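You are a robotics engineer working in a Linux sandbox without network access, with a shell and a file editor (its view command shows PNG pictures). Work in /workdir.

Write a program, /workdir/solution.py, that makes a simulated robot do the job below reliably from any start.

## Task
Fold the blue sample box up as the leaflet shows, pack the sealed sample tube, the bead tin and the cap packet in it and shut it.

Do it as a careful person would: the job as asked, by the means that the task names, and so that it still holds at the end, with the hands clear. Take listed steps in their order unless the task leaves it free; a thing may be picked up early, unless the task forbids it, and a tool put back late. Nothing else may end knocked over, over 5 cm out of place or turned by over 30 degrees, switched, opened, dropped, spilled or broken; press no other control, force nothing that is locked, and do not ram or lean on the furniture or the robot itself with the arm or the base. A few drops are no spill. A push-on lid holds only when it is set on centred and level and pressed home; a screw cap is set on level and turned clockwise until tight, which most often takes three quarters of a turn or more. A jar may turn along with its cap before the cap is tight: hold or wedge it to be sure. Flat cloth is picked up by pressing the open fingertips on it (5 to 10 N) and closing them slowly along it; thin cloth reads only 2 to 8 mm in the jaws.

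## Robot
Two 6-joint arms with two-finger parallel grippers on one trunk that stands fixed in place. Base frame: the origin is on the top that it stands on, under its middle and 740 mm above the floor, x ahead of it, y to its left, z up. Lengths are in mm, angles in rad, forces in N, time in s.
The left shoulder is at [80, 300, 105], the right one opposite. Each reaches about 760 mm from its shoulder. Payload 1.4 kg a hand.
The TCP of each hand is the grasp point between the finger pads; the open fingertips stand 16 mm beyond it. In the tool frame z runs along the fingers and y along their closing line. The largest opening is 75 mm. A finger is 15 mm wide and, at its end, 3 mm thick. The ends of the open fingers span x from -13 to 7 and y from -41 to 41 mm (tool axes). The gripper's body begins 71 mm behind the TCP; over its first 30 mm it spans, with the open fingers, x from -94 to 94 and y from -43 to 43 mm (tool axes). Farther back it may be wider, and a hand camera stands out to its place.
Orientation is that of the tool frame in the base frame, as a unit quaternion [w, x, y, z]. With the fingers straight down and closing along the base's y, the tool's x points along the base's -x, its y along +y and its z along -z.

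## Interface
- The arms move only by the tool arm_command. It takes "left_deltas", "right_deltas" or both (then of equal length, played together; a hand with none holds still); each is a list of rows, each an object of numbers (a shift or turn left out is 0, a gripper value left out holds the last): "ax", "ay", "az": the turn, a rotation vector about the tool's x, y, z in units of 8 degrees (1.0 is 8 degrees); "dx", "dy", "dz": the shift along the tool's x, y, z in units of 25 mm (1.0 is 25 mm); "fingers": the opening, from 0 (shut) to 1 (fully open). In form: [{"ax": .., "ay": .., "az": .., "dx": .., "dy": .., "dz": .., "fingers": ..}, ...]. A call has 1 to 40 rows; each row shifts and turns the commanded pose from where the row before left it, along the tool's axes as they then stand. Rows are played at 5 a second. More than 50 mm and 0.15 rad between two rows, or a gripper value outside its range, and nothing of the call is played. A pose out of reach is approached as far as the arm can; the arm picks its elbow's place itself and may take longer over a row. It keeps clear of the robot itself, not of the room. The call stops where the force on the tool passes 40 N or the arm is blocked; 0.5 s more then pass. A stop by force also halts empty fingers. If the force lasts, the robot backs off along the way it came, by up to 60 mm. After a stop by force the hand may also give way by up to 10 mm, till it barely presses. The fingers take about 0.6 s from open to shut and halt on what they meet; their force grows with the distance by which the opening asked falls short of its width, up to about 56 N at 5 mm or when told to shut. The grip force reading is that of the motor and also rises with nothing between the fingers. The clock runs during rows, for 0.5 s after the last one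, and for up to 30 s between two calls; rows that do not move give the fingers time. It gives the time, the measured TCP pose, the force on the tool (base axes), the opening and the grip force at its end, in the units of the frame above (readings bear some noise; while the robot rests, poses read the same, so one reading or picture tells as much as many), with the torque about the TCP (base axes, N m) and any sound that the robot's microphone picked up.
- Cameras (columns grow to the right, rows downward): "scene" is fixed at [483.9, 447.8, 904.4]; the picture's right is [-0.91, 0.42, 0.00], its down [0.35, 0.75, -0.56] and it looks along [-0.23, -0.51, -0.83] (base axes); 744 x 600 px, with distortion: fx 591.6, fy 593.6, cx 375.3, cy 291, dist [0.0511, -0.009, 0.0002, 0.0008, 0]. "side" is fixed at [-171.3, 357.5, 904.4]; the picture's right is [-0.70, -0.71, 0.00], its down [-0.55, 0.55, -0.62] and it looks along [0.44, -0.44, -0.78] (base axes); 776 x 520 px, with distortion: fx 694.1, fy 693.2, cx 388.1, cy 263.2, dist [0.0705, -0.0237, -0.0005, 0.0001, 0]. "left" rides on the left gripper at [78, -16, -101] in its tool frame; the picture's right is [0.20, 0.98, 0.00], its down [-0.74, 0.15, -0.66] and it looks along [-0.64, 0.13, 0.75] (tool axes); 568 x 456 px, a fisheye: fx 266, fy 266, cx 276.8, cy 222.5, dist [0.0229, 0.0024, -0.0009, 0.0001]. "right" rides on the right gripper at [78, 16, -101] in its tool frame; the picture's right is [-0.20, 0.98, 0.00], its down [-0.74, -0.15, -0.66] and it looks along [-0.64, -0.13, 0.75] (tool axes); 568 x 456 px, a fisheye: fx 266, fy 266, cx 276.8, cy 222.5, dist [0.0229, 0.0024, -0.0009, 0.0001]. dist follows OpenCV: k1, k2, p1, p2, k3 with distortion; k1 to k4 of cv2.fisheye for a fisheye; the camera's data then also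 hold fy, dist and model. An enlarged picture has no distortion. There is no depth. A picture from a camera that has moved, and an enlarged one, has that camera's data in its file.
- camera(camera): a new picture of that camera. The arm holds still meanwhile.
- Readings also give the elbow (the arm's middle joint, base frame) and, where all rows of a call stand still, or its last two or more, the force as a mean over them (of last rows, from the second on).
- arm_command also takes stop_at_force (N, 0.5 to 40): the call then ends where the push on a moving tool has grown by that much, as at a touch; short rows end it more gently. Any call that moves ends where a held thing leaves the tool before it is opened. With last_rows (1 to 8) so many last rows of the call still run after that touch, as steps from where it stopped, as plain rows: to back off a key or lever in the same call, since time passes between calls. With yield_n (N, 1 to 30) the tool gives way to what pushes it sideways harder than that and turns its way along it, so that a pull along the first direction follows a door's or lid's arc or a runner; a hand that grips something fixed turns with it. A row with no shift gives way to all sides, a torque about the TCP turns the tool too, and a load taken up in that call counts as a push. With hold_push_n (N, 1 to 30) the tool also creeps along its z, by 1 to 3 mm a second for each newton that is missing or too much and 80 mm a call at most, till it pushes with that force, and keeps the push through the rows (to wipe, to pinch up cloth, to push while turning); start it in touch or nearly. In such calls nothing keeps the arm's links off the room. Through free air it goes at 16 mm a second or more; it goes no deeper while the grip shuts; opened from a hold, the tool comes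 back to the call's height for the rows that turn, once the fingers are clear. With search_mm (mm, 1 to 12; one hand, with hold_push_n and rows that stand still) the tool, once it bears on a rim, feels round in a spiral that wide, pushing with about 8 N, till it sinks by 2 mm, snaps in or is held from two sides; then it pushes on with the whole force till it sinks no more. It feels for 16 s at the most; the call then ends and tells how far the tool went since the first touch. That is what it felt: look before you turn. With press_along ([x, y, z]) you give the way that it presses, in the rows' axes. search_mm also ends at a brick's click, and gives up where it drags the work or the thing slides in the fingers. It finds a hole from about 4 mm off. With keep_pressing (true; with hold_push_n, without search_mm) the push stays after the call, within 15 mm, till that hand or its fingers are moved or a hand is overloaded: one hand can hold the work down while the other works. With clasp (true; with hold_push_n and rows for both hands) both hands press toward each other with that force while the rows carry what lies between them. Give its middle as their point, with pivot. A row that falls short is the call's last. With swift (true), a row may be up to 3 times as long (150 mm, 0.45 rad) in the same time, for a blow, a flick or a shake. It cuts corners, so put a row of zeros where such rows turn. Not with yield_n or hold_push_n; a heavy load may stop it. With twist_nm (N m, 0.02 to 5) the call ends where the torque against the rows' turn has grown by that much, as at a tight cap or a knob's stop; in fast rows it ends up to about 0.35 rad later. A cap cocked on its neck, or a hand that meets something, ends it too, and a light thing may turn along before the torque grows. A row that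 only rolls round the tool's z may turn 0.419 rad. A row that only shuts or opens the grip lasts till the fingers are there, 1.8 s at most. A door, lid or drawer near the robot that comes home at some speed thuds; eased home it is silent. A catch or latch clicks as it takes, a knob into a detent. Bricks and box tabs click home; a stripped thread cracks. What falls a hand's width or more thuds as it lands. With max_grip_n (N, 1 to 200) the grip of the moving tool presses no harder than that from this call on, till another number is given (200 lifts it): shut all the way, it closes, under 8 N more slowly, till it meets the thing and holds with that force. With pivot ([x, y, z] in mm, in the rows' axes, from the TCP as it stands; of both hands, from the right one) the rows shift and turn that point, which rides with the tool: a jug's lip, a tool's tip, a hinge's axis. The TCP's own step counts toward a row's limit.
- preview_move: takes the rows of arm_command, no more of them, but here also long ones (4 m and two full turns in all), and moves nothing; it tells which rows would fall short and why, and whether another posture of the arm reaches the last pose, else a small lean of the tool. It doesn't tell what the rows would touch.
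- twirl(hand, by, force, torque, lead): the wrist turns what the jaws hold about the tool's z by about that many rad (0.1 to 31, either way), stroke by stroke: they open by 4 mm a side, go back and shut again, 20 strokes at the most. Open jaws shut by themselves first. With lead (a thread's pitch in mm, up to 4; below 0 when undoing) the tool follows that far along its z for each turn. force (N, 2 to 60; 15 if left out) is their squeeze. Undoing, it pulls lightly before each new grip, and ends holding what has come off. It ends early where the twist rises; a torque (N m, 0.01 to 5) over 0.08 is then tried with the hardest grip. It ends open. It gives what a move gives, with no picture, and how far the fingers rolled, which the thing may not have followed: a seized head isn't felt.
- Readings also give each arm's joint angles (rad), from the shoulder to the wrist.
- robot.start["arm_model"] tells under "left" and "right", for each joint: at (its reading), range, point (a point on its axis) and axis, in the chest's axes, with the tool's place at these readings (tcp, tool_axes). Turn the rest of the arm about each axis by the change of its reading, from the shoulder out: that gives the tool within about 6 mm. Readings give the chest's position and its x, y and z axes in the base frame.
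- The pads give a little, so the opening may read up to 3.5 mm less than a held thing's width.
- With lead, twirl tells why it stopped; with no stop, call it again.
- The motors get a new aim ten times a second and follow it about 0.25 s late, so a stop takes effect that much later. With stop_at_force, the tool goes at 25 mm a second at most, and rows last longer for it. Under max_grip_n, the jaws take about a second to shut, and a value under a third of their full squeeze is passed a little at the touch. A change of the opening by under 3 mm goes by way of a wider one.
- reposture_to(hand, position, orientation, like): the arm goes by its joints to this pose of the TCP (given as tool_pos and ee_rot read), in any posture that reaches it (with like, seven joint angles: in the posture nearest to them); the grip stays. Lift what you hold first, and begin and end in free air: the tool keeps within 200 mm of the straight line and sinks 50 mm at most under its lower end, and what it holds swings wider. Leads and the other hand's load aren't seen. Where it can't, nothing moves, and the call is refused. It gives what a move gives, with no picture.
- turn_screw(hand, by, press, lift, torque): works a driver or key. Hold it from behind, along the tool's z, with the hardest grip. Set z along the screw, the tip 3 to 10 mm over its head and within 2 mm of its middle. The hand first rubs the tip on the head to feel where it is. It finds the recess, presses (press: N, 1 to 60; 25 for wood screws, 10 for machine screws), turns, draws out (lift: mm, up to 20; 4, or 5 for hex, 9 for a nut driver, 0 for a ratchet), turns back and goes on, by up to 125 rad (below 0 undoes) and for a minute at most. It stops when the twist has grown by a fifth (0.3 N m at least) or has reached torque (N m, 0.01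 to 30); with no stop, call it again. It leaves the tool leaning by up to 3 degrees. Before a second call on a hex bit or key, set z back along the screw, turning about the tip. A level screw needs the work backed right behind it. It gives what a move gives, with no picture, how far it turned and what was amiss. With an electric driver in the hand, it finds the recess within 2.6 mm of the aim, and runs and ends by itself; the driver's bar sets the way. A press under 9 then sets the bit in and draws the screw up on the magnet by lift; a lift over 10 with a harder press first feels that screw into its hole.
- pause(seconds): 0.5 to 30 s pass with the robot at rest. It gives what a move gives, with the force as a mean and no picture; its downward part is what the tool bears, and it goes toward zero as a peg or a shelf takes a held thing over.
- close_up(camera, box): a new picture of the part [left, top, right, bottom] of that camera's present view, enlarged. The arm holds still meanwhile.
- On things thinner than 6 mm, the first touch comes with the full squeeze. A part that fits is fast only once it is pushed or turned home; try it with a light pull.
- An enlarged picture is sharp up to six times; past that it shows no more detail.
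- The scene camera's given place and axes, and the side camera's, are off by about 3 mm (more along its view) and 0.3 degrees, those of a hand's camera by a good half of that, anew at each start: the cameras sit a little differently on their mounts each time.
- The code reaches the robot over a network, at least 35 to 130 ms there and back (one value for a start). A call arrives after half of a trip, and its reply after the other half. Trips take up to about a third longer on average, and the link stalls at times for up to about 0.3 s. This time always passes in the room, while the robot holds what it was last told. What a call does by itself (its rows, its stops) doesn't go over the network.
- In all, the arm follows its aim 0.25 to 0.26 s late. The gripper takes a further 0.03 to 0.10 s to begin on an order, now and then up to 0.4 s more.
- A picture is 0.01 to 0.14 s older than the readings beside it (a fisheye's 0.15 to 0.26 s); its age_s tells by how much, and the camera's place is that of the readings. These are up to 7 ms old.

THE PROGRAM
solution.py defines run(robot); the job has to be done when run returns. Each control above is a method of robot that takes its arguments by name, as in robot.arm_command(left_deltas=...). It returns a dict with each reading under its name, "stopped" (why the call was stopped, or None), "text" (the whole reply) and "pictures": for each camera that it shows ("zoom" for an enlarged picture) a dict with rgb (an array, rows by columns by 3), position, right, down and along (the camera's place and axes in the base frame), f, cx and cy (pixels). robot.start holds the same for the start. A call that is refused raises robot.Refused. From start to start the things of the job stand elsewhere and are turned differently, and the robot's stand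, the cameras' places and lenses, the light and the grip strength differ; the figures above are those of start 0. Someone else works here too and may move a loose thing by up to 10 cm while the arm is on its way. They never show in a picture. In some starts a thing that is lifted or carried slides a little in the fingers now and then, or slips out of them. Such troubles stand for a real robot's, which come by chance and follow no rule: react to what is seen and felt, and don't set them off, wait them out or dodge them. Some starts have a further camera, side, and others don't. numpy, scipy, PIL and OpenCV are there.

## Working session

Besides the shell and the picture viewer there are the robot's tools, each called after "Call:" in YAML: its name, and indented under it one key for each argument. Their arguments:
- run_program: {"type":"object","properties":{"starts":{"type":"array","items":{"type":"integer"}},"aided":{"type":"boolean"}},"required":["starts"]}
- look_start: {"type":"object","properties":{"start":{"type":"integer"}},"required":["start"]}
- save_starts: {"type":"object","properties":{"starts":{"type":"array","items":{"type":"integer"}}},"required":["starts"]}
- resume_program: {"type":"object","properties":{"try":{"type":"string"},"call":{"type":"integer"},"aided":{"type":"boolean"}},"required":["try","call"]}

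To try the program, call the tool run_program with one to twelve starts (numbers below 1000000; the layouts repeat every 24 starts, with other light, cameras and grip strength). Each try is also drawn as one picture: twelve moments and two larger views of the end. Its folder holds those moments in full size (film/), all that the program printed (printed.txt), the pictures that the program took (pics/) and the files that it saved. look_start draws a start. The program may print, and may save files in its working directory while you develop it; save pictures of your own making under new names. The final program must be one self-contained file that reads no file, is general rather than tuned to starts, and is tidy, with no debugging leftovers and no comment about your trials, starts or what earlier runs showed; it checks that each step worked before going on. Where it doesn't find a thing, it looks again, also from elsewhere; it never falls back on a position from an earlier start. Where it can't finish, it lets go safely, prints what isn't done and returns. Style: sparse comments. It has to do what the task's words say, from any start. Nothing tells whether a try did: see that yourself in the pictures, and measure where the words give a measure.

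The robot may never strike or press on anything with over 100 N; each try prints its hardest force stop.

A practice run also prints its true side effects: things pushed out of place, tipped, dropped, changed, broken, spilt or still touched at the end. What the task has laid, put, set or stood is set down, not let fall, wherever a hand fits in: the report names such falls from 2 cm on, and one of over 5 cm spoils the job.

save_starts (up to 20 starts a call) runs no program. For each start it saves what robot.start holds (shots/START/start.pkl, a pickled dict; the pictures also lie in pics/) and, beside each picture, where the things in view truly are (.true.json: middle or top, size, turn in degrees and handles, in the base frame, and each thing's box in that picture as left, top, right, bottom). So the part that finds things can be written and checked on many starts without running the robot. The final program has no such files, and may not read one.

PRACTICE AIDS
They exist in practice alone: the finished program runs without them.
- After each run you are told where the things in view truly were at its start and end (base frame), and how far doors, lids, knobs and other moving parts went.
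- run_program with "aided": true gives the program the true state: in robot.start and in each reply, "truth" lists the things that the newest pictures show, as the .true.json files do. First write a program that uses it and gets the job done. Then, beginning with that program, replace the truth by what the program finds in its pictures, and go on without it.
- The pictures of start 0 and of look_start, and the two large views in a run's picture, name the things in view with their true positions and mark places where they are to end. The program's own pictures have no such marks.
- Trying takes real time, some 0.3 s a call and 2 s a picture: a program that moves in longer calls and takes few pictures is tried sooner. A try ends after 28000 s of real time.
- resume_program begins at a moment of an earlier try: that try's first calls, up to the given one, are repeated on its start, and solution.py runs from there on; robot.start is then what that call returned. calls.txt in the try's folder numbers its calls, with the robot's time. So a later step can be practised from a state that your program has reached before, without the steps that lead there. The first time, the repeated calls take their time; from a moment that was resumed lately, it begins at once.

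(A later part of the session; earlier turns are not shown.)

```bash
cd /workdir; cat src/c_belief.py src/d_rig.py
```

```text
# ---------------------------------------------------------------- what the robot believes

MOUNT_AT = {"left": vec(77.69, -16.12, -100.89 - TIP), "right": vec(77.61, 16.09, -100.18 - TIP)}
MOUNT_AXES = {h: given_pose({"position": 0, "right": vec(0.2027 * s, 0.9793, 0), "down": vec(-0.7384, 0.1527 * s, -0.6568),
                             "along": vec(-0.6432, 0.1332 * s, 0.754)})[1] for h, s in SIGN.items()}
PLAY = 0.13


class Belief:
    """One Kalman filter over the errors of arms and cameras, the box's place and its fold angles.

    Angles are in degrees. The measurements are the card's cut edges in any picture.
    """

    def __init__(self):
        self.at, spread = {}, []
        blocks = [("place", [30, 30, 6]), ("folds", [0.05] * len(HINGES))]
        for h in SIGN:
            blocks += [((h, "zero"), [1.5, 1.2, 1.2, 3, 3, 4]), ((h, "play"), [PLAY] * 6), ((h, "foot"), [7, 7, 5]),
                       ((h, "mount"), [2, 2, 2, 0.25, 0.25, 0.25]), ((h, "sag"), [1e-3, 0.06, 0.1, 0.3, 0.3, 1e-3])]
        blocks += [(c, [5, 5, 5, 0.4, 0.4, 0.4]) for c in ("scene", "side")]
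        for key, values in blocks:
            self.at[key] = slice(len(spread), len(spread) + len(values))
            spread += values
        self.x, self.P = np.zeros(len(spread)), np.diag(np.square(spread))
        self.grippers = {}

    def __getitem__(self, key):
        if key in HINGES:
            return self.x[self.at["folds"].start + HINGES.index(key)]
        return self.x[self.at[key]]

    def indices(self, key):
        if key in HINGES:
            return np.array([self.at["folds"].start + HINGES.index(key)])
        return np.arange(len(self.x))[self.at[key]]

    def assume(self, key, value, spread):
        i = self.indices(key)
        self.x[i], self.P[i], self.P[:, i] = value, 0, 0
        self.P[i, i] = np.square(spread)

    def loosen(self, key, spread):
        i = self.indices(key)
        self.P[i, i] += np.square(spread)

    def spread(self, key):
        i = self.indices(key)
        return np.sqrt(self.P[i, i])

    def joint_error(self, hand, q):
        sag = (SAG + self[hand, "sag"]) * weight_torques(hand, q)
        return np.radians(self[hand, "zero"] + self[hand, "play"] + sag)

    def true_chain(self, hand, p, R):
        q = joints_for(hand, p, R)[0]
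        points, axes, p, R = chain(hand, q + self.joint_error(hand, q))
        return points + self[hand, "foot"], axes, p + self[hand, "foot"], R

    def reading_for(self, hand, p, R):
        q = joints_for(hand, p - self[hand, "foot"], R)[0]
        q = q - self.joint_error(hand, q - self.joint_error(hand, q))
        return chain(hand, q)[2:]

    def frames(self):
        return panel_frames(self["place"], self["folds"])

    def camera(self, pic):
        """The camera's true place and axes, and how each error moves it: (state index, point, turn, shift)."""
        name, none = pic["camera"], np.zeros(3)
        eye, axes = given_pose(pic)
        if name not in SIGN:
            e, i = self[name], self.indices(name)
            eye = eye + e[:3]
            motions = [(i[k], eye, none, d) for k, d in enumerate(np.eye(3))]
            motions += [(i[3 + k], eye, np.radians(d), none) for k, d in enumerate(np.eye(3))]
            return eye, exp(np.radians(e[3:])) @ axes, motions
        R = axes @ MOUNT_AXES[name].T
        p, R, motions = self.arm(name, eye - R @ MOUNT_AT[name], R)
        e, i = self[name, "mount"], self.indices((name, "mount"))
        eye = p + R @ (MOUNT_AT[name] + e[:3])
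        motions += [(i[k], eye, none, R[:, k]) for k in range(3)]
        motions += [(i[3 + k], eye, np.radians(R[:, k]), none) for k in range(3)]
        return eye, R @ exp(np.radians(e[3:])) @ MOUNT_AXES[name], motions

    def arm(self, hand, p, R):
        """The true pose for a reading, and how each error moves it."""
        torque = weight_torques(hand, joints_for(hand, p, R)[0])
        points, axes, p, R = self.true_chain(hand, p, R)
        motions = [(j, p, np.zeros(3), d) for j, d in zip(self.indices((hand, "foot")), np.eye(3))]
        for key, gain in (("zero", np.ones(6)), ("play", np.ones(6)), ("sag", torque)):
            motions += [(j, points[k], np.radians(axes[k]) * gain[k], np.zeros(3))
                        for k, j in enumerate(self.indices((hand, key)))]
        return p, R, motions

    def view(self, pic):
        return (pic, *self.camera(pic)[:2])

    def robot_hides(self, pic, eye, points):
        hidden = np.zeros(len(points), bool)
        rays = points - eye
        for hand, (p, R, opening, _) in pic["grippers"].items():
            joints, _, p, R = self.true_chain(hand, p, R)
            own = hand == pic["camera"]
            for solid, at, axes in gripper_parts(hand, p, R, opening)[:-1 if own else None]:
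                hidden |= solid.hides((eye - at) @ axes, (points - at) @ axes, 2.5 if own else 4)
            beads = np.linspace([joints[0] - 80 * Z, *joints[1:4]], joints[1:5], 7).reshape(-1, 3) - eye
            t = np.clip(rays @ beads.T / (rays * rays).sum(1)[:, None], 0, 1)
            hidden |= (np.linalg.norm(t[..., None] * rays[:, None] - beads, axis=2) < 42).any(1)
        return hidden

    def edges(self, frames, eye, chosen):
        """Where the chosen edge points lie on the face that the camera sees, with outward and lengthwise directions."""
        R = np.array([frames[n][0] for n in NAMES])[EDGE_PANEL[chosen]]
        t = np.array([frames[n][1] for n in NAMES])[EDGE_PANEL[chosen]]
        middle = np.einsum("nij,nj->ni", R, EDGE_POINT[chosen]) + t
        out = np.einsum("nij,nj->ni", R, EDGE_OUT[chosen])
        facing = (unit(eye - middle) * R[:, :, 2]).sum(1)
        points = middle + R[:, :, 2] * (np.sign(facing) * CARD / 2)[:, None]
        return points, out, np.cross(R[:, :, 2], out), np.abs(facing)

    def visible_edges(self, pic, frames, eye, axes, chosen):
        points, out, along, facing = self.edges(frames, eye, chosen)
        uv = project(pic, eye, axes, points)
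        height, width = pic["rgb"].shape[:2]
        good = (facing > 0.17) & (uv > 4).all(1) & (uv < [width - 5, height - 5]).all(1)
        if pic.get("model") == "fisheye":
            good &= np.linalg.norm(uv - [pic["cx"], pic["cy"]], axis=1) < 1.09 * pic["f"]
        probes = points - 1.2 * out
        probes += unit(eye - probes) * 1.0
        for name in NAMES:
            R, t = frames[name]
            good[good] = ~SLABS[name].hides((eye - t) @ R, (probes[good] - t) @ R)
        chosen, points, out, along, uv = chosen[good], points[good], out[good], along[good], uv[good]
        beyond = points + 3 * out
        beyond += 300 * unit(beyond - eye)
        on_card = np.zeros(len(chosen), bool)
        for k, name in enumerate(NAMES):
            R, t = frames[name]
            on_card |= SLABS[name].hides((eye - t) @ R, (beyond - t) @ R) & (EDGE_PANEL[chosen] != k)
        on_card &= points[:, 2] > 5
        tangent = unit(project(pic, eye, axes, points + along) - uv)
        normal = np.stack([-tangent[:, 1], tangent[:, 0]], 1)
        normal *= np.sign(((project(pic, eye, axes, points + out) - uv) * normal).sum(1))[:, None]
        return chosen, points, uv, normal, on_card

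    def jacobian(self, pic, frames, eye, axes, motions, points, uv, normal, panels):
        g = np.stack([((project(pic, eye, axes, points + 0.1 * d) - uv) * normal).sum(1) * 10 for d in np.eye(3)], 1)
        moment = np.cross(points, g)
        J = np.zeros((len(points), len(self.x)))
        for i, at, w, v in motions:
            J[:, i] = -(moment @ w + g @ (v - np.cross(w, at)))
        i = self.indices("place")
        J[:, i[:2]] = g[:, :2]
        J[:, i[2]] = np.radians(moment[:, 2] - g @ np.cross(Z, frames["floor"][1]))
        for k, (name, i) in enumerate(zip(HINGES, self.indices("folds"))):
            R, t = frames[name]
            w, at = np.radians(R @ PANELS[name][2]), R @ vec(*PANELS[name][1], CARD / 2) + t
            J[:, i] = (moment @ w - g @ np.cross(w, at)) * CARRIES[panels, k]
        return J

    @staticmethod
    def prepare(pic):
        if "blue" not in pic:
            blue = cv2.GaussianBlur(blueness(pic["rgb"]), (0, 0), 0.8)
            card = card_and_wood(pic["rgb"])[0]
            pic["blue"] = blue / max(25.0, float(np.median(blue[card])) if card.sum() > 200 else 70.0)
        return pic["blue"]

    def strongest_edges(self, pic, uv, normal, on_card, reach):
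        """How far off the nearest clear edge lies; before other card a shaded panel may be the darker one."""
        offsets = np.arange(-reach - 1.5, reach + 1.6, 0.5)
        profile = np.nan_to_num(sample(self.prepare(pic), uv[:, None] + normal[:, None] * offsets[None, :, None]), nan=-9)
        inside, outside = profile[:, :-4], profile[:, 4:]
        drop = np.maximum(inside - outside, 0.7 * on_card[:, None] * (outside - inside)) * (inside > 0.15) * (outside > -9)
        offsets, rows = offsets[2:-2], np.arange(len(uv))
        k = (np.minimum(drop, 0.5 + 0.1 * drop) * (1 - 0.3 * np.abs(offsets) / reach)).argmax(1)
        for _ in range(3):
            k = k.clip(1, len(offsets) - 2)
            k = k + np.stack([drop[rows, k - 1], drop[rows, k], drop[rows, k + 1]]).argmax(0) - 1
        k = k.clip(1, len(offsets) - 2)
        a, b, c = drop[rows, k - 1], drop[rows, k], drop[rows, k + 1]
        return offsets[k] + 0.5 * np.clip(0.5 * (a - c) / np.minimum(a - 2 * b + c, -1e-6), -1, 1), b > 0.18

    def fit(self, pics, mean):
        """Moves the state onto the edges. Returns the information gained, and per picture the points seen and matched."""
        prior = np.linalg.inv(self.P + 1e-9 * np.eye(len(self.x)))
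        cap, everything = np.inf, np.arange(len(EDGE_PANEL))
        free = [everything[~self.robot_hides(pic, eye, self.edges(self.frames(), eye, everything)[0])]
                for pic, eye, _ in map(self.view, pics)]
        for stage in range(12):
            frames, found, widest = self.frames(), [], 0
            for pic, candidates in zip(pics, free):
                eye, axes, motions = self.camera(pic)
                chosen, points, uv, normal, on_card = self.visible_edges(pic, frames, eye, axes, candidates)
                if len(chosen) < 8:
                    found.append((chosen, np.zeros((0, len(self.x))), np.zeros(0), np.zeros(0, bool), 1))
                    continue
                J = self.jacobian(pic, frames, eye, axes, motions, points, uv, normal, EDGE_PANEL[chosen])
                doubt = np.percentile(np.sqrt(((J @ self.P) * J).sum(1)), 90)
                reach = np.clip(min(2 * doubt, 40) * 0.62 ** stage, 2.5, cap)
                widest = max(widest, reach)
                found.append((chosen, J, *self.strongest_edges(pic, uv, normal, on_card, reach), max(0.5, reach / 6)))
            step, start = np.zeros(len(self.x)), self.x - mean
            for inner in range(5):
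                gain, pull = np.zeros_like(prior), np.zeros(len(self.x))
                for _, J, miss, good, scale in found:
                    scale = scale * (3 if inner == 0 else 1)
                    w = good / (1 + ((miss - J @ step) / scale) ** 2) / (2.5 * scale) ** 2
                    gain += J.T @ (J * w[:, None])
                    pull += J.T @ (miss * w)
                step = np.linalg.solve(prior + gain, pull - prior @ start)
            self.x = self.x + step
            if widest <= 2.5 and max(np.abs(J @ step).max(initial=0) for _, J, *_ in found) < 0.6:
                break
        tally = [(chosen[:len(miss)], good & (np.abs(miss - J @ step) < 1.2)) for chosen, J, miss, good, _ in found]
        return np.linalg.inv(prior + gain), tally

    def update(self, pics, tries=1):
        """Learns from the pictures. Returns for each panel how many edge points were in view and how many matched."""
        mean, best = self.x.copy(), None
        root = np.linalg.cholesky(self.P + 1e-9 * np.eye(len(mean)))
        random = np.random.default_rng(0)
        for attempt in range(tries):
            self.x = mean + (root @ random.normal(size=len(mean)) if attempt else 0)
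            P, tally = self.fit(pics, mean)
            chosen, matched = (np.concatenate(column) for column in zip(*tally))
            counts = np.array([np.bincount(EDGE_PANEL[c], minlength=len(NAMES)) for c in (chosen, chosen[matched])])
            if best is None or counts[1].sum() > best[0][1].sum():
                best = counts, self.x, P
            if counts[1].sum() > 0.7 * counts[0].sum() > 40:
                break
        counts, x, P = best
        trusted = counts[1].sum() > max(25, 0.35 * counts[0].sum())
        self.x, self.P = (x, (P + P.T) / 2) if trusted else (mean, self.P)
        return {n: counts[:, k] * [1, trusted] for k, n in enumerate(NAMES)}

    def scan(self, pics, hinges, angles):
        """The angle, out of those given, at which the hinges make the card's edges fit the pictures best."""
        columns = [HINGES.index(name) for name in hinges]
        carried = np.flatnonzero(CARRIES[EDGE_PANEL][:, columns].any(1))
        folds, scores = self["folds"].copy(), np.zeros(len(angles))
        for pic, eye, axes in map(self.view, pics):
            for k, angle in enumerate(angles):
                folds[columns] = angle
                frames = panel_frames(self["place"], folds)
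                free = carried[~self.robot_hides(pic, eye, self.edges(frames, eye, carried)[0])]
                chosen, _, *found = self.visible_edges(pic, frames, eye, axes, free)
                if len(chosen):
                    miss, good = self.strongest_edges(pic, *found, 3.5)
                    scores[k] += (good * (1 - (miss / 4.5) ** 2) - 0.3).sum()
        return angles[scores.argmax()], scores.max()


# ---------------------------------------------------------------- moving and looking

def tool(pointing, camera_side):
    z = unit(vec(*pointing))
    y = unit(np.cross(z, camera_side))
    return np.stack([np.cross(y, z), y, z], 1)


def between(a, b, t):
    return Pose(a.p + (b.p - a.p) * t, a.R @ exp(log(a.R.T @ b.R) * t), a.opening + (b.opening - a.opening) * t,
                a.load + (b.load - a.load) * t)


class Rig:
    """Moves the fingertips through true poses and keeps the belief up to date."""

    def __init__(self, robot):
        self.robot, self.belief, self.reply = robot, Belief(), robot.start
        self.cameras = {n: robot.start["pictures"][n] for n in ("scene", "side") if n in robot.start["pictures"]}
        self.told = {h: self.read(h) for h in SIGN}
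        self.moved, self.adrift = set(), set()

    def read(self, hand):
        R = from_quat(self.reply[hand + "_ee_rot"])
        return Pose(vec(*self.reply[hand + "_tool_pos"]) + TIP * R[:, 2], R, self.reply[hand + "_opening"])

    def truly(self, hand, pose):
        return Pose(*self.belief.true_chain(hand, pose.p, pose.R)[2:], pose.opening, pose.load)

    def actual(self, hand):
        return self.truly(hand, self.read(hand))

    def aim(self, hand):
        return self.truly(hand, self.told[hand])

    def force(self, hand):
        return vec(*self.reply[hand + "_force"])

    def path(self, hand, goals, speed=220.0, start=None):
        """One pose for each row, from the present aim through the goals."""
        poses, last = [], start or self.aim(hand)
        for goal in goals:
            swing = np.linalg.norm(log(last.R.T @ goal.R))
            count = max(1, int(np.ceil(max(np.linalg.norm(goal.p - last.p) * 5 / speed,
                                           swing / min(0.125, speed / 500),
                                           np.abs(goal.load - last.load)[:3].max() / 8) - 1e-6)))
            poses += [between(last, goal, (k + 1) / count) for k in range(count)]
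            last = goal
        return poses

    def row(self, hand, pose):
        told = Pose(*self.belief.reading_for(hand, pose.p, pose.R), pose.opening, pose.load)
        old, new = leaning(hand, self.told[hand]), leaning(hand, told)
        self.told[hand] = told
        shift = old.R.T @ (new.p - TIP * new.R[:, 2] - old.p + TIP * old.R[:, 2]) / 25
        values = [*shift, *np.degrees(log(old.R.T @ new.R)) / 8, np.clip(pose.opening / FULL, 0, 1)]
        return dict(zip(("dx", "dy", "dz", "ax", "ay", "az", "fingers"), map(float, values)))

    def play(self, paths, **options):
        """Plays lists of poses, one for each hand. True if all of it was played."""
        count = max(map(len, paths.values()))
        for first in range(0, count, 40):
            rows = {hand + "_deltas": [self.row(hand, poses[min(k, len(poses) - 1)])
                                       for k in range(first, min(count, first + 40))] for hand, poses in paths.items()}
            self.reply = self.robot.arm_command(**rows, **options)
            self.moved |= set(paths)
            if self.reply["stopped"] or "out of reach" in self.reply["text"]:
                for hand in paths:
                    self.told[hand] = self.read(hand)
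                self.adrift |= set(paths)
                if "out of reach" in self.reply["text"]:
                    raise Trouble("a pose was out of reach")
                return False
        for hand in self.adrift & set(paths):
            # a stop leaves the arm's own aim unknown till the hand hangs free again
            if paths[hand][-1].p[2] > 45 and not paths[hand][-1].load.any():
                self.told[hand] = self.read(hand)
                self.adrift.remove(hand)
        return True

    def go(self, hand, *goals, speed=220.0, **options):
        return self.play({hand: self.path(hand, goals, speed)}, **options)

    def crossing(self, hand, goal, height):
        """Poses that go up to the height, over and down to the goal, the wrist turning as its joints allow."""
        ends = [pose.shifted(max(0, height - pose.p[2]) * Z)._replace(load=np.zeros(6)) for pose in (self.aim(hand), goal)]
        first, last = (np.clip(joints_for(hand, e.p, e.R)[0], JOINT_LOW + 0.06, JOINT_HIGH - 0.06) for e in ends)
        poses = []
        for t in np.linspace(0, 1, 2 + int(np.abs(last - first).max() / 0.11)):
            p, R = chain(hand, first + (last - first) * t)[2:]
            line = between(*ends, t)
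            poses.append(Pose(vec(p[0], p[1], max(p[2], line.p[2])), R, line.opening))
        return poses + [goal]

    def travel(self, goals, height=80.0):
        return self.play({hand: self.path(hand, self.crossing(hand, goal, height)) for hand, goal in goals.items()})

    def on_box(self, *poses):
        return [pose.placed(*self.belief.frames()["floor"]) for pose in poses]

    def wait(self, seconds):
        self.reply = self.robot.pause(seconds=float(np.clip(seconds, 0.5, 30)))

    def picture(self, camera, box=None):
        if box is None:
            pic = self.robot.camera(camera=camera)["pictures"][camera]
        else:
            pic = self.robot.close_up(camera=camera, box=[int(v) for v in box])["pictures"]["zoom"]
        for hand in self.moved:
            self.belief.assume((hand, "play"), 0, PLAY)
        self.moved = set()
        return dict(pic, camera=camera, grippers={h: self.read(h) for h in SIGN})

    def close_up(self, camera, points):
        whole = dict(self.cameras[camera], camera=camera)
        uv = project(*self.belief.view(whole), np.asarray(points))
        height, width = whole["rgb"].shape[:2]
        low, high = np.maximum(uv.min(0) - 8, 0), np.minimum(uv.max(0) + 8, [width, height])
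        return self.picture(camera, [*low, *high] if (high - low).min() > 20 else None)

    def box_corners(self, names=NAMES):
        frames = self.belief.frames()
        return np.vstack([SLABS[n].corners @ frames[n][0].T + frames[n][1] for n in names])

    def pictures(self, *cameras):
        corners = self.box_corners()
        corners = np.vstack([corners - 10, corners + 10, corners + 45 * Z])
        return [self.picture(c) if c in SIGN else self.close_up(c, corners)
                for c in cameras if c in SIGN or c in self.cameras]
```

```bash
cd /workdir; cat src/f_strokes.py src/g_fold.py
```

```text
# ---------------------------------------------------------------- strokes, as poses in the box's frame

INNER, OUTER, MIDDLE = 1, -1, 0
LENGTH = {"side": 42.3, "wing": 34.3, "flap": 32.5, "inner": 40.5}
KEPT = 0.58
PRESS = 20.0


class Crease:
    """A section through a crease: u runs from it into the parent panel, which lies flat, and z up.

    A tilt above zero points the fingers the way of u. The inner finger is the one over the parent.
    """

    def __init__(self, name, at, flip):
        _, pivot, axis, _ = PANELS[name]
        self.origin = vec(*pivot, 0) + at * np.abs(axis)
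        self.along, self.u = flip * axis, np.cross(axis, Z)
        self.length, self.press = LENGTH.get(name.rstrip("+-")), PRESS

    def pose(self, u, z, tilt, opening, finger=INNER, force=(0, 0)):
        at = self.origin + u * self.u + z * Z
        closing = cosd(tilt) * self.u + sind(tilt) * Z
        pose = Pose(at - finger * closing * opening / 2, tool(sind(tilt) * self.u - cosd(tilt) * Z, self.along), opening)
        return pose.pushing(force[0] * self.u + force[1] * Z, at)

    def edge(self, angle):
        return vec(-self.length * cosd(angle) - CARD / 2 * sind(angle),
                   CARD / 2 + self.length * sind(angle) - CARD / 2 * cosd(angle))

    def stance(self, rest):
        """Where the inner finger stands so that the open outer one clears the panel's edge."""
        return min(FULL - 6 + self.edge(rest)[0], self.length + 3)

    def tilt(self, pose):
        return np.degrees(np.arcsin(pose.R[:, 2] @ self.u))

    def land(self, u):
        return [self.pose(u, 14, 2.6, FULL), self.pose(u, 4, 2.6, FULL), self.pose(u, CARD, 2.6, FULL, force=(0, -18))]

    def lever(self, u, rest):
        """The fingers squeeze the panel's edge toward the parent and lever it up, so that it does not slide on them."""
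        poses, depth, angle = [], self.edge(rest)[1] + 0.3, rest
        while True:
            du, dz = vec(u, CARD) - self.edge(angle)
            tilt = np.degrees(np.arctan2(dz, du) + np.arcsin(depth / np.hypot(du, dz)))
            poses.append(self.pose(u, CARD, tilt, du * cosd(tilt) + dz * sind(tilt) - 2, force=(0, tilt / 6 - self.press)))
            if tilt < -31.5 or angle + tilt > 44:
                return poses, angle
            angle += 3

    def carry(self, u, first, first_tilt, peak):
        """The outer finger pushes the raised panel over and presses it toward the parent."""
        poses = []
        for angle in np.linspace(first, peak, 2 + int((peak - first) / 6)):
            du, dz = vec(u, CARD) - self.edge(angle)
            tilt = np.degrees(np.arctan2(dz + 0.45 * self.length * sind(angle), du - 0.45 * self.length * cosd(angle)))
            tilt = max(tilt, -33, first_tilt - 0.62 * (angle - first))
            if angle + tilt < 90:
                opening = du * cosd(tilt) + dz * sind(tilt)
            else:
                opening = (u * sind(angle) + CARD / 2 * (1 + cosd(angle))) / sind(angle + tilt)
            poses.append(self.pose(u, CARD, tilt, opening - 2, force=(0, -self.press)))
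        return poses

    def leave(self, u, last):
        tilt = self.tilt(last)
        return [self.pose(u, CARD, tilt, max(last.opening + 10, 45), force=(0, -16)),
                self.pose(u, CARD, tilt * 0.7, FULL, force=(0, -12)), self.pose(u, 4, tilt * 0.6, FULL),
                self.pose(u, 12, tilt / 2, FULL), self.pose(u, 55, 0, FULL)]


def from_end(end, lean):
    """Axes of a hand that leans in over the front (-1) or back (1) end of the box, its camera outward."""
    return tool((0, -end * sind(lean), -cosd(lean)), end * Y)


def holding_down(y, lean, opening):
    R = from_end(np.sign(y), lean)
    low = vec(0, y, CARD + 6 * sind(lean))
    return [Pose(low - 55 * R[:, 2], R, opening), Pose(low + 10 * Z, R, opening), Pose(low + 1.5 * Z, R, opening),
            Pose(low, R, opening).pushing(-PRESS * Z)]


def ear_sweep(frames, name, lean, first, peak=144):
    """One fingertip goes round the ear's crease and pushes the ear before it, low down, where the side gives least."""
    end, side = np.sign(PANELS[name][1][1]), int(name[-1] + "1")
    R, height, radius, opening = from_end(end, lean), 12.0, 34 if end > 0 else 38, 36
    finger = np.array([(x, 0, -h) for h in range(0, 45, 2) for x in (6, -5 - h)]) @ R.T
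    finger = np.vstack([finger, finger + side * X * (2 - 0.21 * finger @ R[:, 2:])])
    side_R, side_t = frames[PANELS[name][0]]
    poses = []
    for angle in np.linspace(first, peak, 2 + int((peak - first) / 9)):
        F = side_R @ turn(PANELS[name][2], angle)
        inward, along = F[:, 2], end * F[:, 1]
        touch = side_R @ vec(side * (80 + height), end * 65.7, CARD / 2) + side_t + radius * along
        touch = vec(touch[0] - side * np.interp(angle, (0, 25, 55, 100), (0, 14, 12, 0)), touch[1], height)
        depth = np.where(finger[:, 2] < 41 - height, finger @ inward, -99)
        weights = np.exp((depth - depth.max()) / 2.5)
        tip = touch - (depth.max() + CARD / 2) * inward - weights @ (finger @ along) / weights.sum() * along
        y = tip[1] if angle > 15 else end * (70 + radius)
        poses.append(Pose(vec(tip[0] - side * opening / 2, y, height), R, opening))
    return poses


def front_sweep(frames, flip, tilt):
    """One finger gets under the inner wall, raises the front wall, creases the rim and rolls the rest over the ears.

    Both fingers then pinch the wall home.
    """
    crease = Crease("front", 0, flip)
    crease.origin += 9 * crease.along
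    R, t = frames["inner"]
    edge = R @ vec(0, -159, 0) + t
    under = edge[1] + 69 + 0.42 * edge[2] - 2
    start = [crease.pose(under - 16, 45, 35, 0), crease.pose(under - 14, 8, 35, 0), crease.pose(under - 10, 3, 35, 0)]
    up = [crease.pose(-radius * cosd(angle), 2 + radius * sind(angle), 35 - angle / 9, 0)
          for angle in np.arange(0.7, 80, 3) for radius in [np.interp(angle, (0, 30, 80), (-under, 72, 66))]]
    up += [crease.pose(u, z, 26, 0, force=(0, -3)) for u, z in ((-8, 60), (-6, 53), (-6, 46))]
    over = [crease.pose(u, z, max(lean, tilt), opening, force=(0, -3))
            for u, z, lean, opening in ((2, 60, 24, 14), (12, 62, 18, 44), (22, 57, 13, 50), (27, 50, 0, 50), (28, 45, 0, 46),
                                        (28, 41, 0, 36), (28, 36, 0, 33), (27, 31, 0, 32), (25, 27, 0, 29))]
    pinch = [crease.pose(-2, z, tilt * (opening - 12) / 17, opening, OUTER)
             for z, opening in ((22, 26), (22, 22), (22, 19), (21, 16), (20, 14), (18, 12))]
    return start, up, over, pinch + [crease.pose(3.35, z, 0, opening, MIDDLE) for z, opening in ((15, 10), (12, 9), (12, 0), (12, 0))]


# ---------------------------------------------------------------- folding

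SIDES = ("side+", "side-")
TRIES = 8


class Folder:
    """Finds the blank, moves it about the table and makes it up into a box."""

    def __init__(self, robot):
        self.rig = Rig(robot)
        self.belief = self.rig.belief
        self.near = self.far = self.site = None

    def shape(self):
        return panel_frames((0, 0, 0), self.belief["folds"])

    def move(self, hand, poses, **options):
        return self.rig.go(hand, *self.rig.on_box(*poses), **options)

    def travel(self, hand, pose, height=70.0):
        return self.rig.travel({hand: self.rig.on_box(pose)[0]}, height)

    def park(self, hand):
        rest = Pose(vec(300, 330 * SIGN[hand], 150), DOWN, FULL)
        if np.linalg.norm(self.rig.aim(hand).p - rest.p) > 30:
            self.rig.travel({hand: rest}, 100)

    # ------------------------------------------------------------ seeing

    def survey(self):
        rig, belief = self.rig, self.belief
        pics = [dict(pic, camera=name, grippers={h: rig.read(h) for h in SIGN})
                for name, pic in rig.robot.start["pictures"].items()]
        fixed = [pic for pic in pics if pic["camera"] not in SIGN]
        place, match = find_blank([belief.view(pic) for pic in fixed])
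        belief.assume("place", place, [12, 12, 3])
        for pic in fixed:
            belief.update([pic], 4)
        self.near, self.far = ("left", "right") if belief["place"][1] > 0 else ("right", "left")
        for hand in (self.far, self.near):
            pics += self.calibrate(hand)
            if hand == self.far:
                self.park(hand)
        self.site = Site([belief.view(pic) for pic in pics], rig.box_corners()[:, 0].max())

    def calibrate(self, hand):
        """Looks at the blank from several postures, which tells how the arm and its camera are off."""
        middle = vec(max(self.belief["place"][0], 250), self.belief["place"][1], 0)
        out = unit((middle - FOOT[hand]) * (1, 1, 0))
        spare = max(0, np.linalg.norm(middle - FOOT[hand]) - 400)
        pics = []
        for back, forward, sideways, roll, height in ((0, 0, 0, 0, 100), (30, 20, 25, 45, 80), (30, 10, -25, -45, 80),
                                                      (0, 5, 0, 0, 60)):
            R = turn(np.cross(out, Z), forward + min(spare / 5, 20)) @ turn(out, sideways) @ turn(Z, roll) @ tool(-Z, -out)
            places = middle + height * Z + np.arange(-back - spare / 3, 200, 10)[:, None] * out
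            self.rig.go(hand, Pose(places[np.minimum(ease(hand, places, R[None].repeat(len(places), 0)), 0.12).argmax()], R, FULL))
            pics.append(self.rig.picture(hand))
            self.belief.update(pics[-1:], 5)
        return pics

    def look(self, cameras, moved=(3, 3, 1), **ranges):
        """Finds the box again after it may have moved; ranges give the least and most angle of panels that were bent."""
        belief = self.belief
        belief.loosen("place", moved)
        pics = self.rig.pictures(*cameras)
        if ranges:
            groups = {("rim", name) if name == "inner" else (name,): span for name, span in ranges.items()}
            x, P = belief.x.copy(), belief.P.copy()
            for hinges, span in groups.items():
                for name in hinges:
                    belief.assume(name, np.mean(span), 0.01)
            belief.update(pics, 3)
            found = {hinges: belief.scan(pics, hinges, np.arange(low, high + 2, 2.0))[0] for hinges, (low, high) in groups.items()}
            x[belief.at["place"]] = belief["place"]
            belief.x, belief.P = x, P
            for hinges, angle in found.items():
                for name in hinges:
                    belief.assume(name, angle, 2)
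        return belief.update(pics, 3)

    # ------------------------------------------------------------ moving the box

    def station(self, plans, squared=False):
        """Brings the box to where one of the plans can be played, and returns its key; the first are liked best.

        A squared box lies with its lid away from the far arm, as the work of two hands needs it.
        """
        upright, rank = 90 - 90 * SIGN[self.near], np.linspace(0, 1, len(plans))
        for _ in range(5):
            here, folds = self.belief["place"].copy(), self.belief["folds"]
            flat = max(self.belief[side] for side in SIDES) < 60
            if flat:
                places = [here + (x, y, 0) for x in range(-90, 181, 15) for y in range(-120, 121, 15)]
            else:
                places = [(x, y * SIGN[self.near], upright + a) for x in range(220, 351, 13) for y in range(70, 281, 14)
                          for a in range(-45, 46, 15)]
            places = np.array([here, *places])
            askew = np.abs(wrap(places[:, 2] - upright))
            costs = (self.site.crowding(places, folds) / 6 + np.linalg.norm(places[:, :2] - here[:2], axis=1) / 150
                     + np.abs(wrap(places[:, 2] - here[2])) / 150 + np.maximum(places[:, 0] - 330, 0) / 10)
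            if not flat:
                costs += askew / 60 + np.abs(places[:, 0] - 300) / 100 + squared * np.maximum(askew - 18, 0) / 4
                costs += np.abs(np.abs(places[:, 1]) - 150) / 100
            costs[0] -= 2.5
            chosen = np.union1d([0], np.argsort(costs)[:700])
            margins = np.array([reach(places[chosen], plan) for plan in plans.values()])
            totals = costs[chosen] + 60 * np.maximum(0.07 - margins, 0) - 5 * np.minimum(margins, 0.25) + rank[:, None] / 2
            k, best = np.unravel_index(totals.argmin(), totals.shape)
            if chosen[best] == 0:
                break
            (self.drag if flat else self.carry)(places[chosen[best]])
        margins = np.array([reach(self.belief["place"][None], plan)[0] for plan in plans.values()])
        if margins.max() < -0.02:
            raise Trouble("no place was found where the hands reach the box")
        return list(plans)[np.argmax(np.minimum(margins, 0.12) + margins / 20 - rank / 30)]

    def drag(self, goal):
        """Slides the flat blank under both fingertips."""
        here = self.belief["place"].copy()
        route = np.linspace(here, goal, 4)
        hand = self.near
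        spots = [Pose(vec(x, y, CARD), tool(-Z, vec(cosd(a), sind(a), 0)), FULL)
                 for x in (-35, 0, 35) for y in (-70, -20, 30, 80, 130) for a in range(0, 360, 45)]
        spot = max(spots, key=lambda s: min(reach(route, {hand: [s]}).min(), 0.25) - np.linalg.norm(s.p - 45 * Y) / 1000)
        self.travel(hand, spot.shifted(30 * Z))
        first = self.rig.on_box(spot)[0]
        shift = vec(*(goal - here)[:2], 0)
        self.rig.go(hand, first.shifted(3 * Z), first.pushing(-7 * Z), speed=70)
        self.rig.go(hand, first.shifted(shift).pushing(-7 * Z + 2.5 * unit(shift)), first.shifted(shift + 3 * Z),
                    first.shifted(shift + 60 * Z), speed=90)
        self.belief.assume("place", goal, [10, 10, 4])
        self.look((hand, "scene", "side"))

    def grips(self):
        """Ways to pinch a standing wall from above."""
        for side in SIDES:
            if self.belief[side] > 60:
                for flip in (1, -1):
                    for y in (-12, 8, 25):
                        yield Pose(vec(int(side[-1] + "1") * 81.5, y * flip, 22), tool(-Z, flip * Y), 0)

    def carry(self, goal):
        """Pinches a wall and slides the box toward the goal, as far as the arm can follow."""
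        hand, best = self.near, None
        self.park(self.far)
        grips = list(self.grips())
        for route, crowding in self.site.routes(self.belief["place"].copy(), goal, self.belief["folds"]):
            for grip in grips:
                margins = np.minimum.accumulate(reach(route, {hand: [grip, grip.shifted(35 * Z)]}))
                count = int((margins > 0.03).sum())
                merit = count - crowding + 4 * min(margins[max(count - 1, 0)], 0.3)
                if count > 1 and (best is None or merit > best[0]):
                    best = merit, route[:count], grip
        if best is None:
            raise Trouble("the box cannot be taken hold of")
        _, route, grip = best
        self.travel(hand, grip.shifted(40 * Z).opened(48))
        self.look((hand,))
        self.move(hand, [grip.opened(48), grip.opened(30), grip.opened(14), grip, grip, grip], speed=120)
        held = [grip.placed(turn(Z, place[2]), vec(*place[:2], 0.5))
                for place in route + np.linspace(self.belief["place"] - route[0], 0, len(route))]
        loose = held[-1].opened(48)
        self.rig.go(hand, *held, held[-1], held[-1], loose, loose, loose.shifted(45 * Z), speed=120)
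        self.belief.assume("place", route[-1], [4, 4, 2])
        self.look((hand, "scene"))

    # ------------------------------------------------------------ the folds

    def bent(self, name):
        return self.belief[name] + (self.belief["rim"] if name == "inner" else 0)

    def stances(self, name, spots):
        plans = {}
        for at in spots:
            for flip in (1, -1):
                crease = Crease(name, at, flip)
                u = crease.stance(0)
                plans[name, at, flip] = {self.near: [crease.pose(u, 55, 0, FULL), crease.land(u)[1],
                                                     crease.pose(u, CARD, -33, 55), crease.pose(u, CARD, -33, 15)]}
        return plans

    def raise_panel(self, plans, wanted, peak):
        """Bends one of the planned panels, stroke by stroke, till it rests at the wanted angle. Returns its name."""
        self.park(self.far)
        name, at, flip = self.station(plans)
        crease, hand = Crease(name, at, flip), self.near
        self.travel(hand, crease.pose(crease.stance(self.bent(name)), 55, 0, FULL))
        self.look((hand,))
        for _ in range(TRIES):
            rest = self.bent(name)
            if rest > wanted:
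                return name
            top = self.stroke(hand, crease, rest, peak)
            now = self.belief[name]
            self.look((hand, "scene"), (4, 4, 1.5), **{name: (now - 6, max(now, top * (0.2 if name == "inner" else 0.62)) + 8)})
        raise Trouble(f"the panel {name} does not stay up")

    def stroke(self, hand, crease, rest, peak):
        """Bends a panel from its rest as far toward the peak as one grip allows. Returns how far that was at most."""
        u = crease.stance(rest)
        above, *down = crease.land(u)
        self.move(hand, [above])
        self.move(hand, down, speed=60)
        crease.press = np.clip(18 + 26 - self.rig.force(hand)[2], 12, 30)
        if rest < 42:
            poses, top = crease.lever(u, rest)
            self.move(hand, [pose.opened(0) for pose in poses[:1] * 3 + poses], max_grip_n=12 if rest < 5 else 9)
            top = 125 if rest > 25 else top
        else:
            poses, top = crease.carry(u, rest + 3, 2.6, peak), peak
            self.move(hand, poses, max_grip_n=200)
        if self.rig.read(hand).opening > poses[-1].opening - 12 or rest > 25:
            self.rig.wait(4)
        self.move(hand, crease.leave(u, poses[-1]), speed=120, max_grip_n=200)
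        return top

    def raise_sides(self):
        left = list(SIDES)
        while left:
            plans = {key: plan for side in left for key, plan in self.stances(side, (0, -20, 20, -40, 40)).items()}
            left.remove(self.raise_panel(plans, 76, 155))

    def hold_down(self, hand, poses):
        self.travel(hand, poses[0])
        self.look((hand,))
        self.move(hand, poses[1:2])
        self.move(hand, poses[2:], speed=60)

    def let_go(self, hand, poses):
        self.move(hand, poses[-2::-1], speed=150)

    def lift_inner_wall(self):
        """Bends the end of the front up a little, so that a finger can get under it."""
        self.raise_panel(self.stances("inner", (0, -20, 20)), 11, 60)

    def turn_ears(self):
        for ears, end, hand, holder in (("hind", 1, self.near, self.far), ("fore", -1, self.far, self.near)):
            hold = holding_down(-100 * end, 25, FULL)
            lean = self.station({lean: {holder: [hold[0], hold[2]],
                                        hand: [pose for tag in "+-" for pose in ear_sweep(self.shape(), ears + tag, lean, -14)[::4]]}
                                 for lean in (36, 27)}, squared=True)
            self.travel(hand, holding_down(100 * end, lean, 36)[0].shifted(25 * Z))
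            self.hold_down(holder, hold)
            for tag in "+-":
                self.turn_ear(hand, ears + tag, lean)
            self.let_go(holder, hold)

    def turn_ear(self, hand, name, lean):
        for _ in range(4):
            rest = self.belief[name]
            if rest > 62:
                return
            self.move(hand, [ear_sweep(self.shape(), name, lean, rest - 14)[0].shifted(45 * Z)])
            self.look((hand,), (2, 2, 1))
            self.move(hand, ear_sweep(self.shape(), name, lean, rest - 14), speed=100)
            self.rig.wait(3)
            back = ear_sweep(self.shape(), name, lean, 62)[::-2]
            self.move(hand, back + [back[-1].shifted(48 * Z)], speed=120)
            self.belief.loosen(PANELS[name][0], 3)
            self.look((hand,), (2, 2, 1), **{name: (rest - 5, 110)})
        raise Trouble(f"the ear {name} does not stay in")

    def roll_front(self):
        hold = holding_down(30, 35, 36)
        plans = {}
        for tilt in (4, 8, 12):
            for flip in (1, -1):
                start, up, over, pinch = front_sweep(self.shape(), flip, tilt)
                plans[flip, tilt] = {self.near: [hold[0], hold[2]], self.far: [start[2], up[-1], over[-5], pinch[0]]}
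        flip, tilt = self.station(plans, squared=True)
        self.travel(self.far, front_sweep(self.shape(), flip, tilt)[0][0])
        self.hold_down(self.near, hold)
        self.look((self.far,))
        start, up, over, pinch = front_sweep(self.shape(), flip, tilt)
        self.move(self.far, start, speed=100)
        self.move(self.far, up, speed=60)
        self.rig.wait(3)
        self.move(self.far, over, speed=60)
        self.move(self.far, pinch, speed=60)
        self.move(self.far, [pinch[-1].opened(36)] * 2 + [pinch[-1].opened(36).shifted(50 * Z)])
        self.let_go(self.near, hold)
```

```bash
cd /workdir; cat src/e_site.py dev.py build.sh o.sh b.sh ed.py exp/f1.py exp/r1.py tmp/lib.py; cat tools.py | head -60; ls; ls tries | tail -8
```

```text
# ---------------------------------------------------------------- where to put the box

def greenness(rgb):
    r, g, b = np.moveaxis(rgb.astype(np.float32), -1, 0)
    return (g > 1.12 * r + 3) & (g > 1.04 * b + 2)


def reach(places, plan):
    """For each place of the box, how easily the hands reach the plan's poses, which are given in the box's frame."""
    R = Rotation.from_rotvec(np.radians(places[:, 2:]) * Z).as_matrix()
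    worst = np.full(len(places), np.inf)
    for hand, poses in plan.items():
        p = np.einsum("nij,kj->nki", R, np.array([pose.p for pose in poses])) + (places * (1, 1, 0))[:, None]
        worst = np.minimum(worst, ease(hand, p, R[:, None] @ np.array([pose.R for pose in poses])).min(1))
    return worst


class Site:
    """The room on the table: the green board and cloth are in the way, and so is what lies far ahead."""
    CORNER, STEP = vec(-300, -700), 4.0

    def __init__(self, views, farthest):
        grid = table_grid((self.CORNER[0], 700), (self.CORNER[1], 700), 10, self.STEP)
        green = np.zeros(grid.shape[:2], np.uint8)
        for pic, eye, axes in views:
            steep = np.linalg.norm(grid[..., :2] - eye[:2], axis=-1) < 1.8 * eye[2]
            green |= cv2.morphologyEx((greenness(seen_from_above(pic, eye, axes, grid)) & steep).astype(np.uint8),
                                      cv2.MORPH_OPEN, np.ones((3, 3), np.uint8))
        self.clearance = cv2.distanceTransform(1 - green, cv2.DIST_L2, 5) * self.STEP
        self.farthest = max(400.0, farthest)

    def crowding(self, places, folds):
        """For each place, by how many millimetres the box comes too near to something."""
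        frames = panel_frames((0, 0, 0), folds)
        outline = np.array([frames[NAMES[n]][0] @ p + frames[NAMES[n]][1] for n, p in zip(EDGE_PANEL[::5], EDGE_POINT[::5])])
        c, s = cosd(places[:, 2:]), sind(places[:, 2:])
        x = places[:, :1] + c * outline[:, 0] - s * outline[:, 1]
        y = places[:, 1:2] + s * outline[:, 0] + c * outline[:, 1]
        room = map_coordinates(self.clearance, [(y - self.CORNER[1]) / self.STEP, (x - self.CORNER[0]) / self.STEP],
                               order=1, mode="nearest")
        posts = np.min([np.hypot(x - post[0], y - post[1]) for post in (*FOOT.values(), (0, 0))], axis=0)
        return (np.maximum(20 - room, 0).max(1) + np.where(outline[:, 2] > 6, np.maximum(70 - posts, 0), 0).max(1)
                + 0.15 * np.maximum(x - self.farthest, 0).max(1) + 0.15 * np.maximum(np.abs(y) - 440, 0).max(1))

    def routes(self, start, goal, folds):
        """Ways from one place to another, each with how crowded it is."""
        swing = wrap(goal[2] - start[2])
        share = np.linspace(0, 1, 13)[:, None]
        for turned in [swing] + [swing - 360 * np.sign(swing)] * int(abs(swing) > 140):
            line = start + share * vec(*(goal - start)[:2], turned)
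            for bulge in [vec(x, y, 0) for x in (0, -35, 35) for y in (0, -35, 35)]:
                route = line + np.sin(np.pi * share) * bulge
                yield route, self.crowding(route, folds).mean() + np.abs(bulge).sum() / 100


# ---------------------------------------------------------------- development aids
import pickle, time, sys
np.set_printoptions(precision=1, suppress=True, linewidth=200)
OUT = open("out.txt", "a", buffering=1)
def say(*a): print(*a, file=OUT)
SHORT = {"left side":"side-","right side":"side+","left front ear":"fore-","right front ear":"fore+","left back ear":"hind-","right back ear":"hind+","left lid wing":"wing-","right lid wing":"wing+","front wall":"front","wall top":"rim","inner wall":"inner","back wall":"back","lid":"lid","lid flap":"flap"}
LAST = {}
def truth(rig, every=False):
    s = ""
    for t in rig.reply.get("truth") or []:
        if t["name"] == "blue sample box":
            v = "box %g %g %g z%g t%g " % (*t["centre"][:2], t["yaw"], t["centre"][2], t["tilt"])
            if v != LAST.get("box") or every: s = v + s
            LAST["box"] = v
        n = SHORT.get(t["name"][16:])
        if n and (abs(t["now"] - LAST.get(n, 0)) >= 1.5 or every and abs(t["now"]) > 1.5): s += "%s=%.0f " % (n, t["now"]); LAST[n] = t["now"]
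    return s
def angle(rig, name):
    return next((t["now"] for t in rig.reply.get("truth") or [] if SHORT.get(t["name"][16:]) == name), np.nan)
def inbox(rig, p):
    F = rig.belief.frames()["floor"]; return (p - F[1]) @ F[0]
def show(rig, tag, *hands):
    s = "%5.1f #%d %s" % (rig.reply["clock"], rig.robot.n, tag)
    B = rig.belief.frames()["floor"][0]
    for h in hands:
        a, m = rig.actual(h), rig.aim(h)
        s += " |%s %s d%s r%s F%s o%.1f g%.0f" % (h[0], inbox(rig, a.p), (a.p - m.p) @ B, np.degrees(log(a.R @ m.R.T)) @ B, np.round(rig.force(h) @ B).astype(int), a.opening, rig.reply[h + "_finger_force"])
    extra = [l[:150] for l in rig.reply["text"].split("\n") if l and not l.startswith(("left_", "right_", "chest", "clock", "stops so far", "left joints", "right joints"))]
    say(" ".join(s.split()), truth(rig), extra or "")
def caller():
    f = sys._getframe(2)
    while f.f_code.co_name in ("go", "travel", "play", "move", "<lambda>"): f = f.f_back
    return "%s:%d" % (f.f_code.co_name, f.f_lineno)
_play, _update, _wait = Rig.play, Belief.update, Rig.wait
CUT = [0]
def play(rig, paths, **o):
    RIG[:] = [rig]; n = max(map(len, paths.values())); k = CUT[0] if CUT[0] and min(q.p[2] for p in paths.values() for q in p[-1:]) < 50 else n
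    for first in range(0, n, k):
        try: ok = _play(rig, {h: p[first:first + k] or p[-1:] for h, p in paths.items()}, **o)
        finally: show(rig, caller(), *paths)
        if not ok: break
    return ok
def wait(rig, s):
    _wait(rig, s); show(rig, "wait")
RIG = []
def update(b, pics, tries=1):
    t0 = time.time(); n = _update(b, pics, tries); err = ""
    if RIG:
        for h in HINGES:
            e = b[h] - angle(RIG[0], h)
            if abs(e) > 2.5: err += " !%s %.0f(%.0f)" % (h, b[h], b[h] - e)
    say("   seen", [p["camera"] for p in pics], sum(n.values()), b["place"], err, "%.1fs" % (time.time() - t0))
    return n
Rig.play, Belief.update, Rig.wait = play, update, wait
def save(job, name):
    rig = job.rig
    pickle.dump((rig.belief.x, rig.belief.P, {h: tuple(t) for h, t in rig.told.items()}, {n: dict(c, rgb=c["rgb"].shape) for n, c in rig.cameras.items()},
                 {k: v for k, v in vars(job).items() if k not in ("rig", "belief", "site")}, vars(job.site), rig.robot.n), open(name + ".pkl", "wb"))
    say("SAVED", name, "call", rig.robot.n, truth(rig, True))
class Counted:
    def __init__(self, robot): self.r, self.n, self.start = robot, 0, robot.start
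    def __getattr__(self, k):
        f = getattr(self.r, k)
        if k == "Refused": return f
        def g(**a):
            self.n += 1
            return f(**a)
        return g
JOB = globals().get("Job", Folder)
def restore(robot, path):
    x, P, told, cams, extra, site, n = pickle.load(open("/workdir/runs/" + path + ".pkl", "rb"))
    robot = Counted(robot); robot.n = n; robot.start = dict(robot.pause(seconds=0.5), pictures={n: dict(c, rgb=np.zeros(c["rgb"], np.uint8)) for n, c in cams.items()})
    job = JOB(robot); rig = job.rig; rig.belief.x, rig.belief.P, rig.told = x, P, {h: Pose(*t) for h, t in told.items()}
    vars(job).update(extra); job.site = Site.__new__(Site); vars(job.site).update(site)
    RIG[:] = [rig]; truth(rig)
    return job
def begin(robot):
    job = JOB(Counted(robot)); RIG[:] = [job.rig]
    return job
def steps(job, *names):
    for name in names:
        say("=====", name); getattr(job, name)(); save(job, name)
_station, _scan = Folder.station, Belief.scan
def station(job, plans, squared=False):
    t0 = time.time(); k = _station(job, plans, squared)
    say("station", k, "%.1fs" % (time.time() - t0), job.belief["place"], "margin %.2f" % reach(job.belief["place"][None], plans[k])[0], "crowd %.0f" % job.site.crowding(job.belief["place"][None], job.belief["folds"])[0])
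    return k
def scan(b, pics, name, angles):
    a, score = _scan(b, pics, name, angles); say("   scan", name, "%.0f..%.0f -> %.0f score %.0f" % (angles[0], angles[-1], a, score), "true", angle(RIG[0], name[-1]))
    return a, score
Folder.station, Belief.scan = station, scan
_look, _pictures = Folder.look, Rig.pictures
SHOT = []
def pictures(rig, *cams):
    SHOT[:] = _pictures(rig, *cams); return list(SHOT)
def look(job, cameras, moved=(3, 3, 1), **ranges):
    x, P = job.belief.x.copy(), job.belief.P.copy()
    n = _look(job, cameras, moved, **ranges)
    pics = [{k: cv2.imencode(".png", v)[1] if k == "rgb" else {h: tuple(g) for h, g in v.items()} if k == "grippers" else v for k, v in p.items() if k != "blue"} for p in SHOT]
    pickle.dump((pics, x, P.astype(np.float32), moved, ranges, job.rig.reply.get("truth")), open("look%03d.pkl" % job.rig.robot.n, "wb"))
    return n
Folder.look, Rig.pictures = look, pictures
#!/bin/bash
# usage: build.sh exp/file.py   (development build)
cd /workdir; cat src/[a-y]_*.py dev.py $1 > solution.py; python3 -m py_compile solution.py
#!/bin/bash
# prints the newest try's log: o.sh [lines] [width] [run]
cd /workdir; d=${3:-$(ls -d runs/* | tail -1)}; echo $d; grep -v "calibrate:\|^   seen.*\]  [0-9.]*s$\|F\[ *-\?[012] -\?[012] -\?[012]\] o[0-9.]* g0 *$" $d/out.txt | tail -${1:-60} | cut -c1-${2:-200}; grep -A12 Traceback $d/printed.txt | tail -5; date +%T
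#!/bin/bash
# brief log of the tries of one run: b.sh 037 [width]
cd /workdir; for d in runs/$1_*; do echo "## $d"; grep -E "^=====|station|scan|SAVED|stopped|reach|carry:.*box|drag:.*box|NOTE" $d/out.txt | sed -E 's/ score / s/; s/ \|[lr] \[.* g[0-9]+ / /' | cut -c1-${2:-150} | awk '/^   scan/{gsub(/[(),\x27]/,""); printf "%s:%s(%s)%s ", $2, $(NF-3), $NF, $(NF-2); n=1; next} /^=====/{next} {if(n)print ""; n=0; print}'; echo; grep -A30 Traceback $d/printed.txt | tail -1; done; date +%T
def sub(f,a,b,n=1):
    f='/workdir/'+f; s=open(f).read(); assert a in s,(f,a); open(f,'w').write(s.replace(a,b) if n==0 else s.replace(a,b,n))
def swap(f,first,nxt,new):
    """replace from marker `first` up to marker `nxt` (None = end of file)"""
    f='/workdir/'+f; s=open(f).read(); a=s.index(first); b=s.index(nxt,a+1) if nxt else len(s); open(f,'w').write(s[:a]+new+s[b:])
TRIES = 7
def run(robot):
    job = begin(robot)
    steps(job, "survey", "raise_sides", "lift_inner_wall", "turn_ears")
    CUT[0] = 6
    steps(job, "roll_front")
    job.rig.pictures("scene", "left", "right")
TRIES = 3
def run(robot):
    job = restore(robot, "032_start1/turn_ears")
    CUT[0] = 6
    steps(job, "roll_front")
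    job.rig.pictures("scene", "left", "right")
import glob
exec("".join(open(f).read() for f in sorted(glob.glob('/workdir/src/[a-y]_*.py'))))
import pickle, re, json, time
np.set_printoptions(precision=2, suppress=True, linewidth=200)
import cv2, numpy as np, sys, glob, json, pickle
def montage(files, out, cols=3, scale=1.0):
    ims=[cv2.imread(f) if isinstance(f,str) else f for f in files]
    ims=[cv2.resize(i,None,fx=scale,fy=scale,interpolation=cv2.INTER_AREA if scale<1 else cv2.INTER_CUBIC) for i in ims]
    h=max(i.shape[0] for i in ims); w=max(i.shape[1] for i in ims)
    rows=(len(ims)+cols-1)//cols
    M=np.zeros((rows*h,cols*w,3),np.uint8)
    for k,i in enumerate(ims):
        r,c=divmod(k,cols); M[r*h:r*h+i.shape[0],c*w:c*w+i.shape[1]]=i
        if isinstance(files[k],str):
            cv2.putText(M,'/'.join(files[k].split('/')[-3:]),(c*w+3,r*h+14),0,0.45,(0,255,255),1)
    cv2.imwrite(out,M)
def load(png):
    c=json.load(open(png[:-4]+'.json'))
    for k in ('position','right','down','along'): c[k]=np.array(c[k],float)
    c['rgb']=cv2.imread(png)[:,:,::-1].copy()
    return c
def project(c,P):
    P=np.asarray(P,float)-c['position']
    x,y,z=P@c['right'],P@c['down'],P@c['along']
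    fy=c.get('fy',c['f']); m=c.get('model')
    if m=='fisheye':
        r=np.hypot(x,y)+1e-9; t=np.arctan2(r,z); k=c['dist']
        d=t*(1+k[0]*t**2+k[1]*t**4+k[2]*t**6+k[3]*t**8)
        u,v=d*x/r,d*y/r
    else:
        u,v=x/z,y/z
        if m=='radial':
            k1,k2,p1,p2,k3=c['dist']; r2=u*u+v*v; g=1+k1*r2+k2*r2**2+k3*r2**3
            u,v=u*g+2*p1*u*v+p2*(r2+2*u*u), v*g+p1*(r2+2*v*v)+2*p2*u*v
    return np.stack([c['f']*u+c['cx'],fy*v+c['cy']],-1)
def rectify(c,centre,yaw,xr,yr,z,res):
    xs=np.arange(xr[0],xr[1],1/res); ys=np.arange(yr[1],yr[0],-1/res)
    X,Y=np.meshgrid(xs,ys); a=np.radians(yaw)
    P=np.stack([centre[0]+X*np.cos(a)-Y*np.sin(a),centre[1]+X*np.sin(a)+Y*np.cos(a),X*0+z],-1)
    uv=project(c,P).astype(np.float32)
    return cv2.remap(c['rgb'],uv[...,0],uv[...,1],cv2.INTER_CUBIC)
__pycache__
b.sh
build.sh
dev.py
ed.py
exp
kin.py
lib0.py
o.sh
pics
runs
shots
solution.py
src
start0
tmp
tools.pyls: cannot access 'tries': No such file or directory
```

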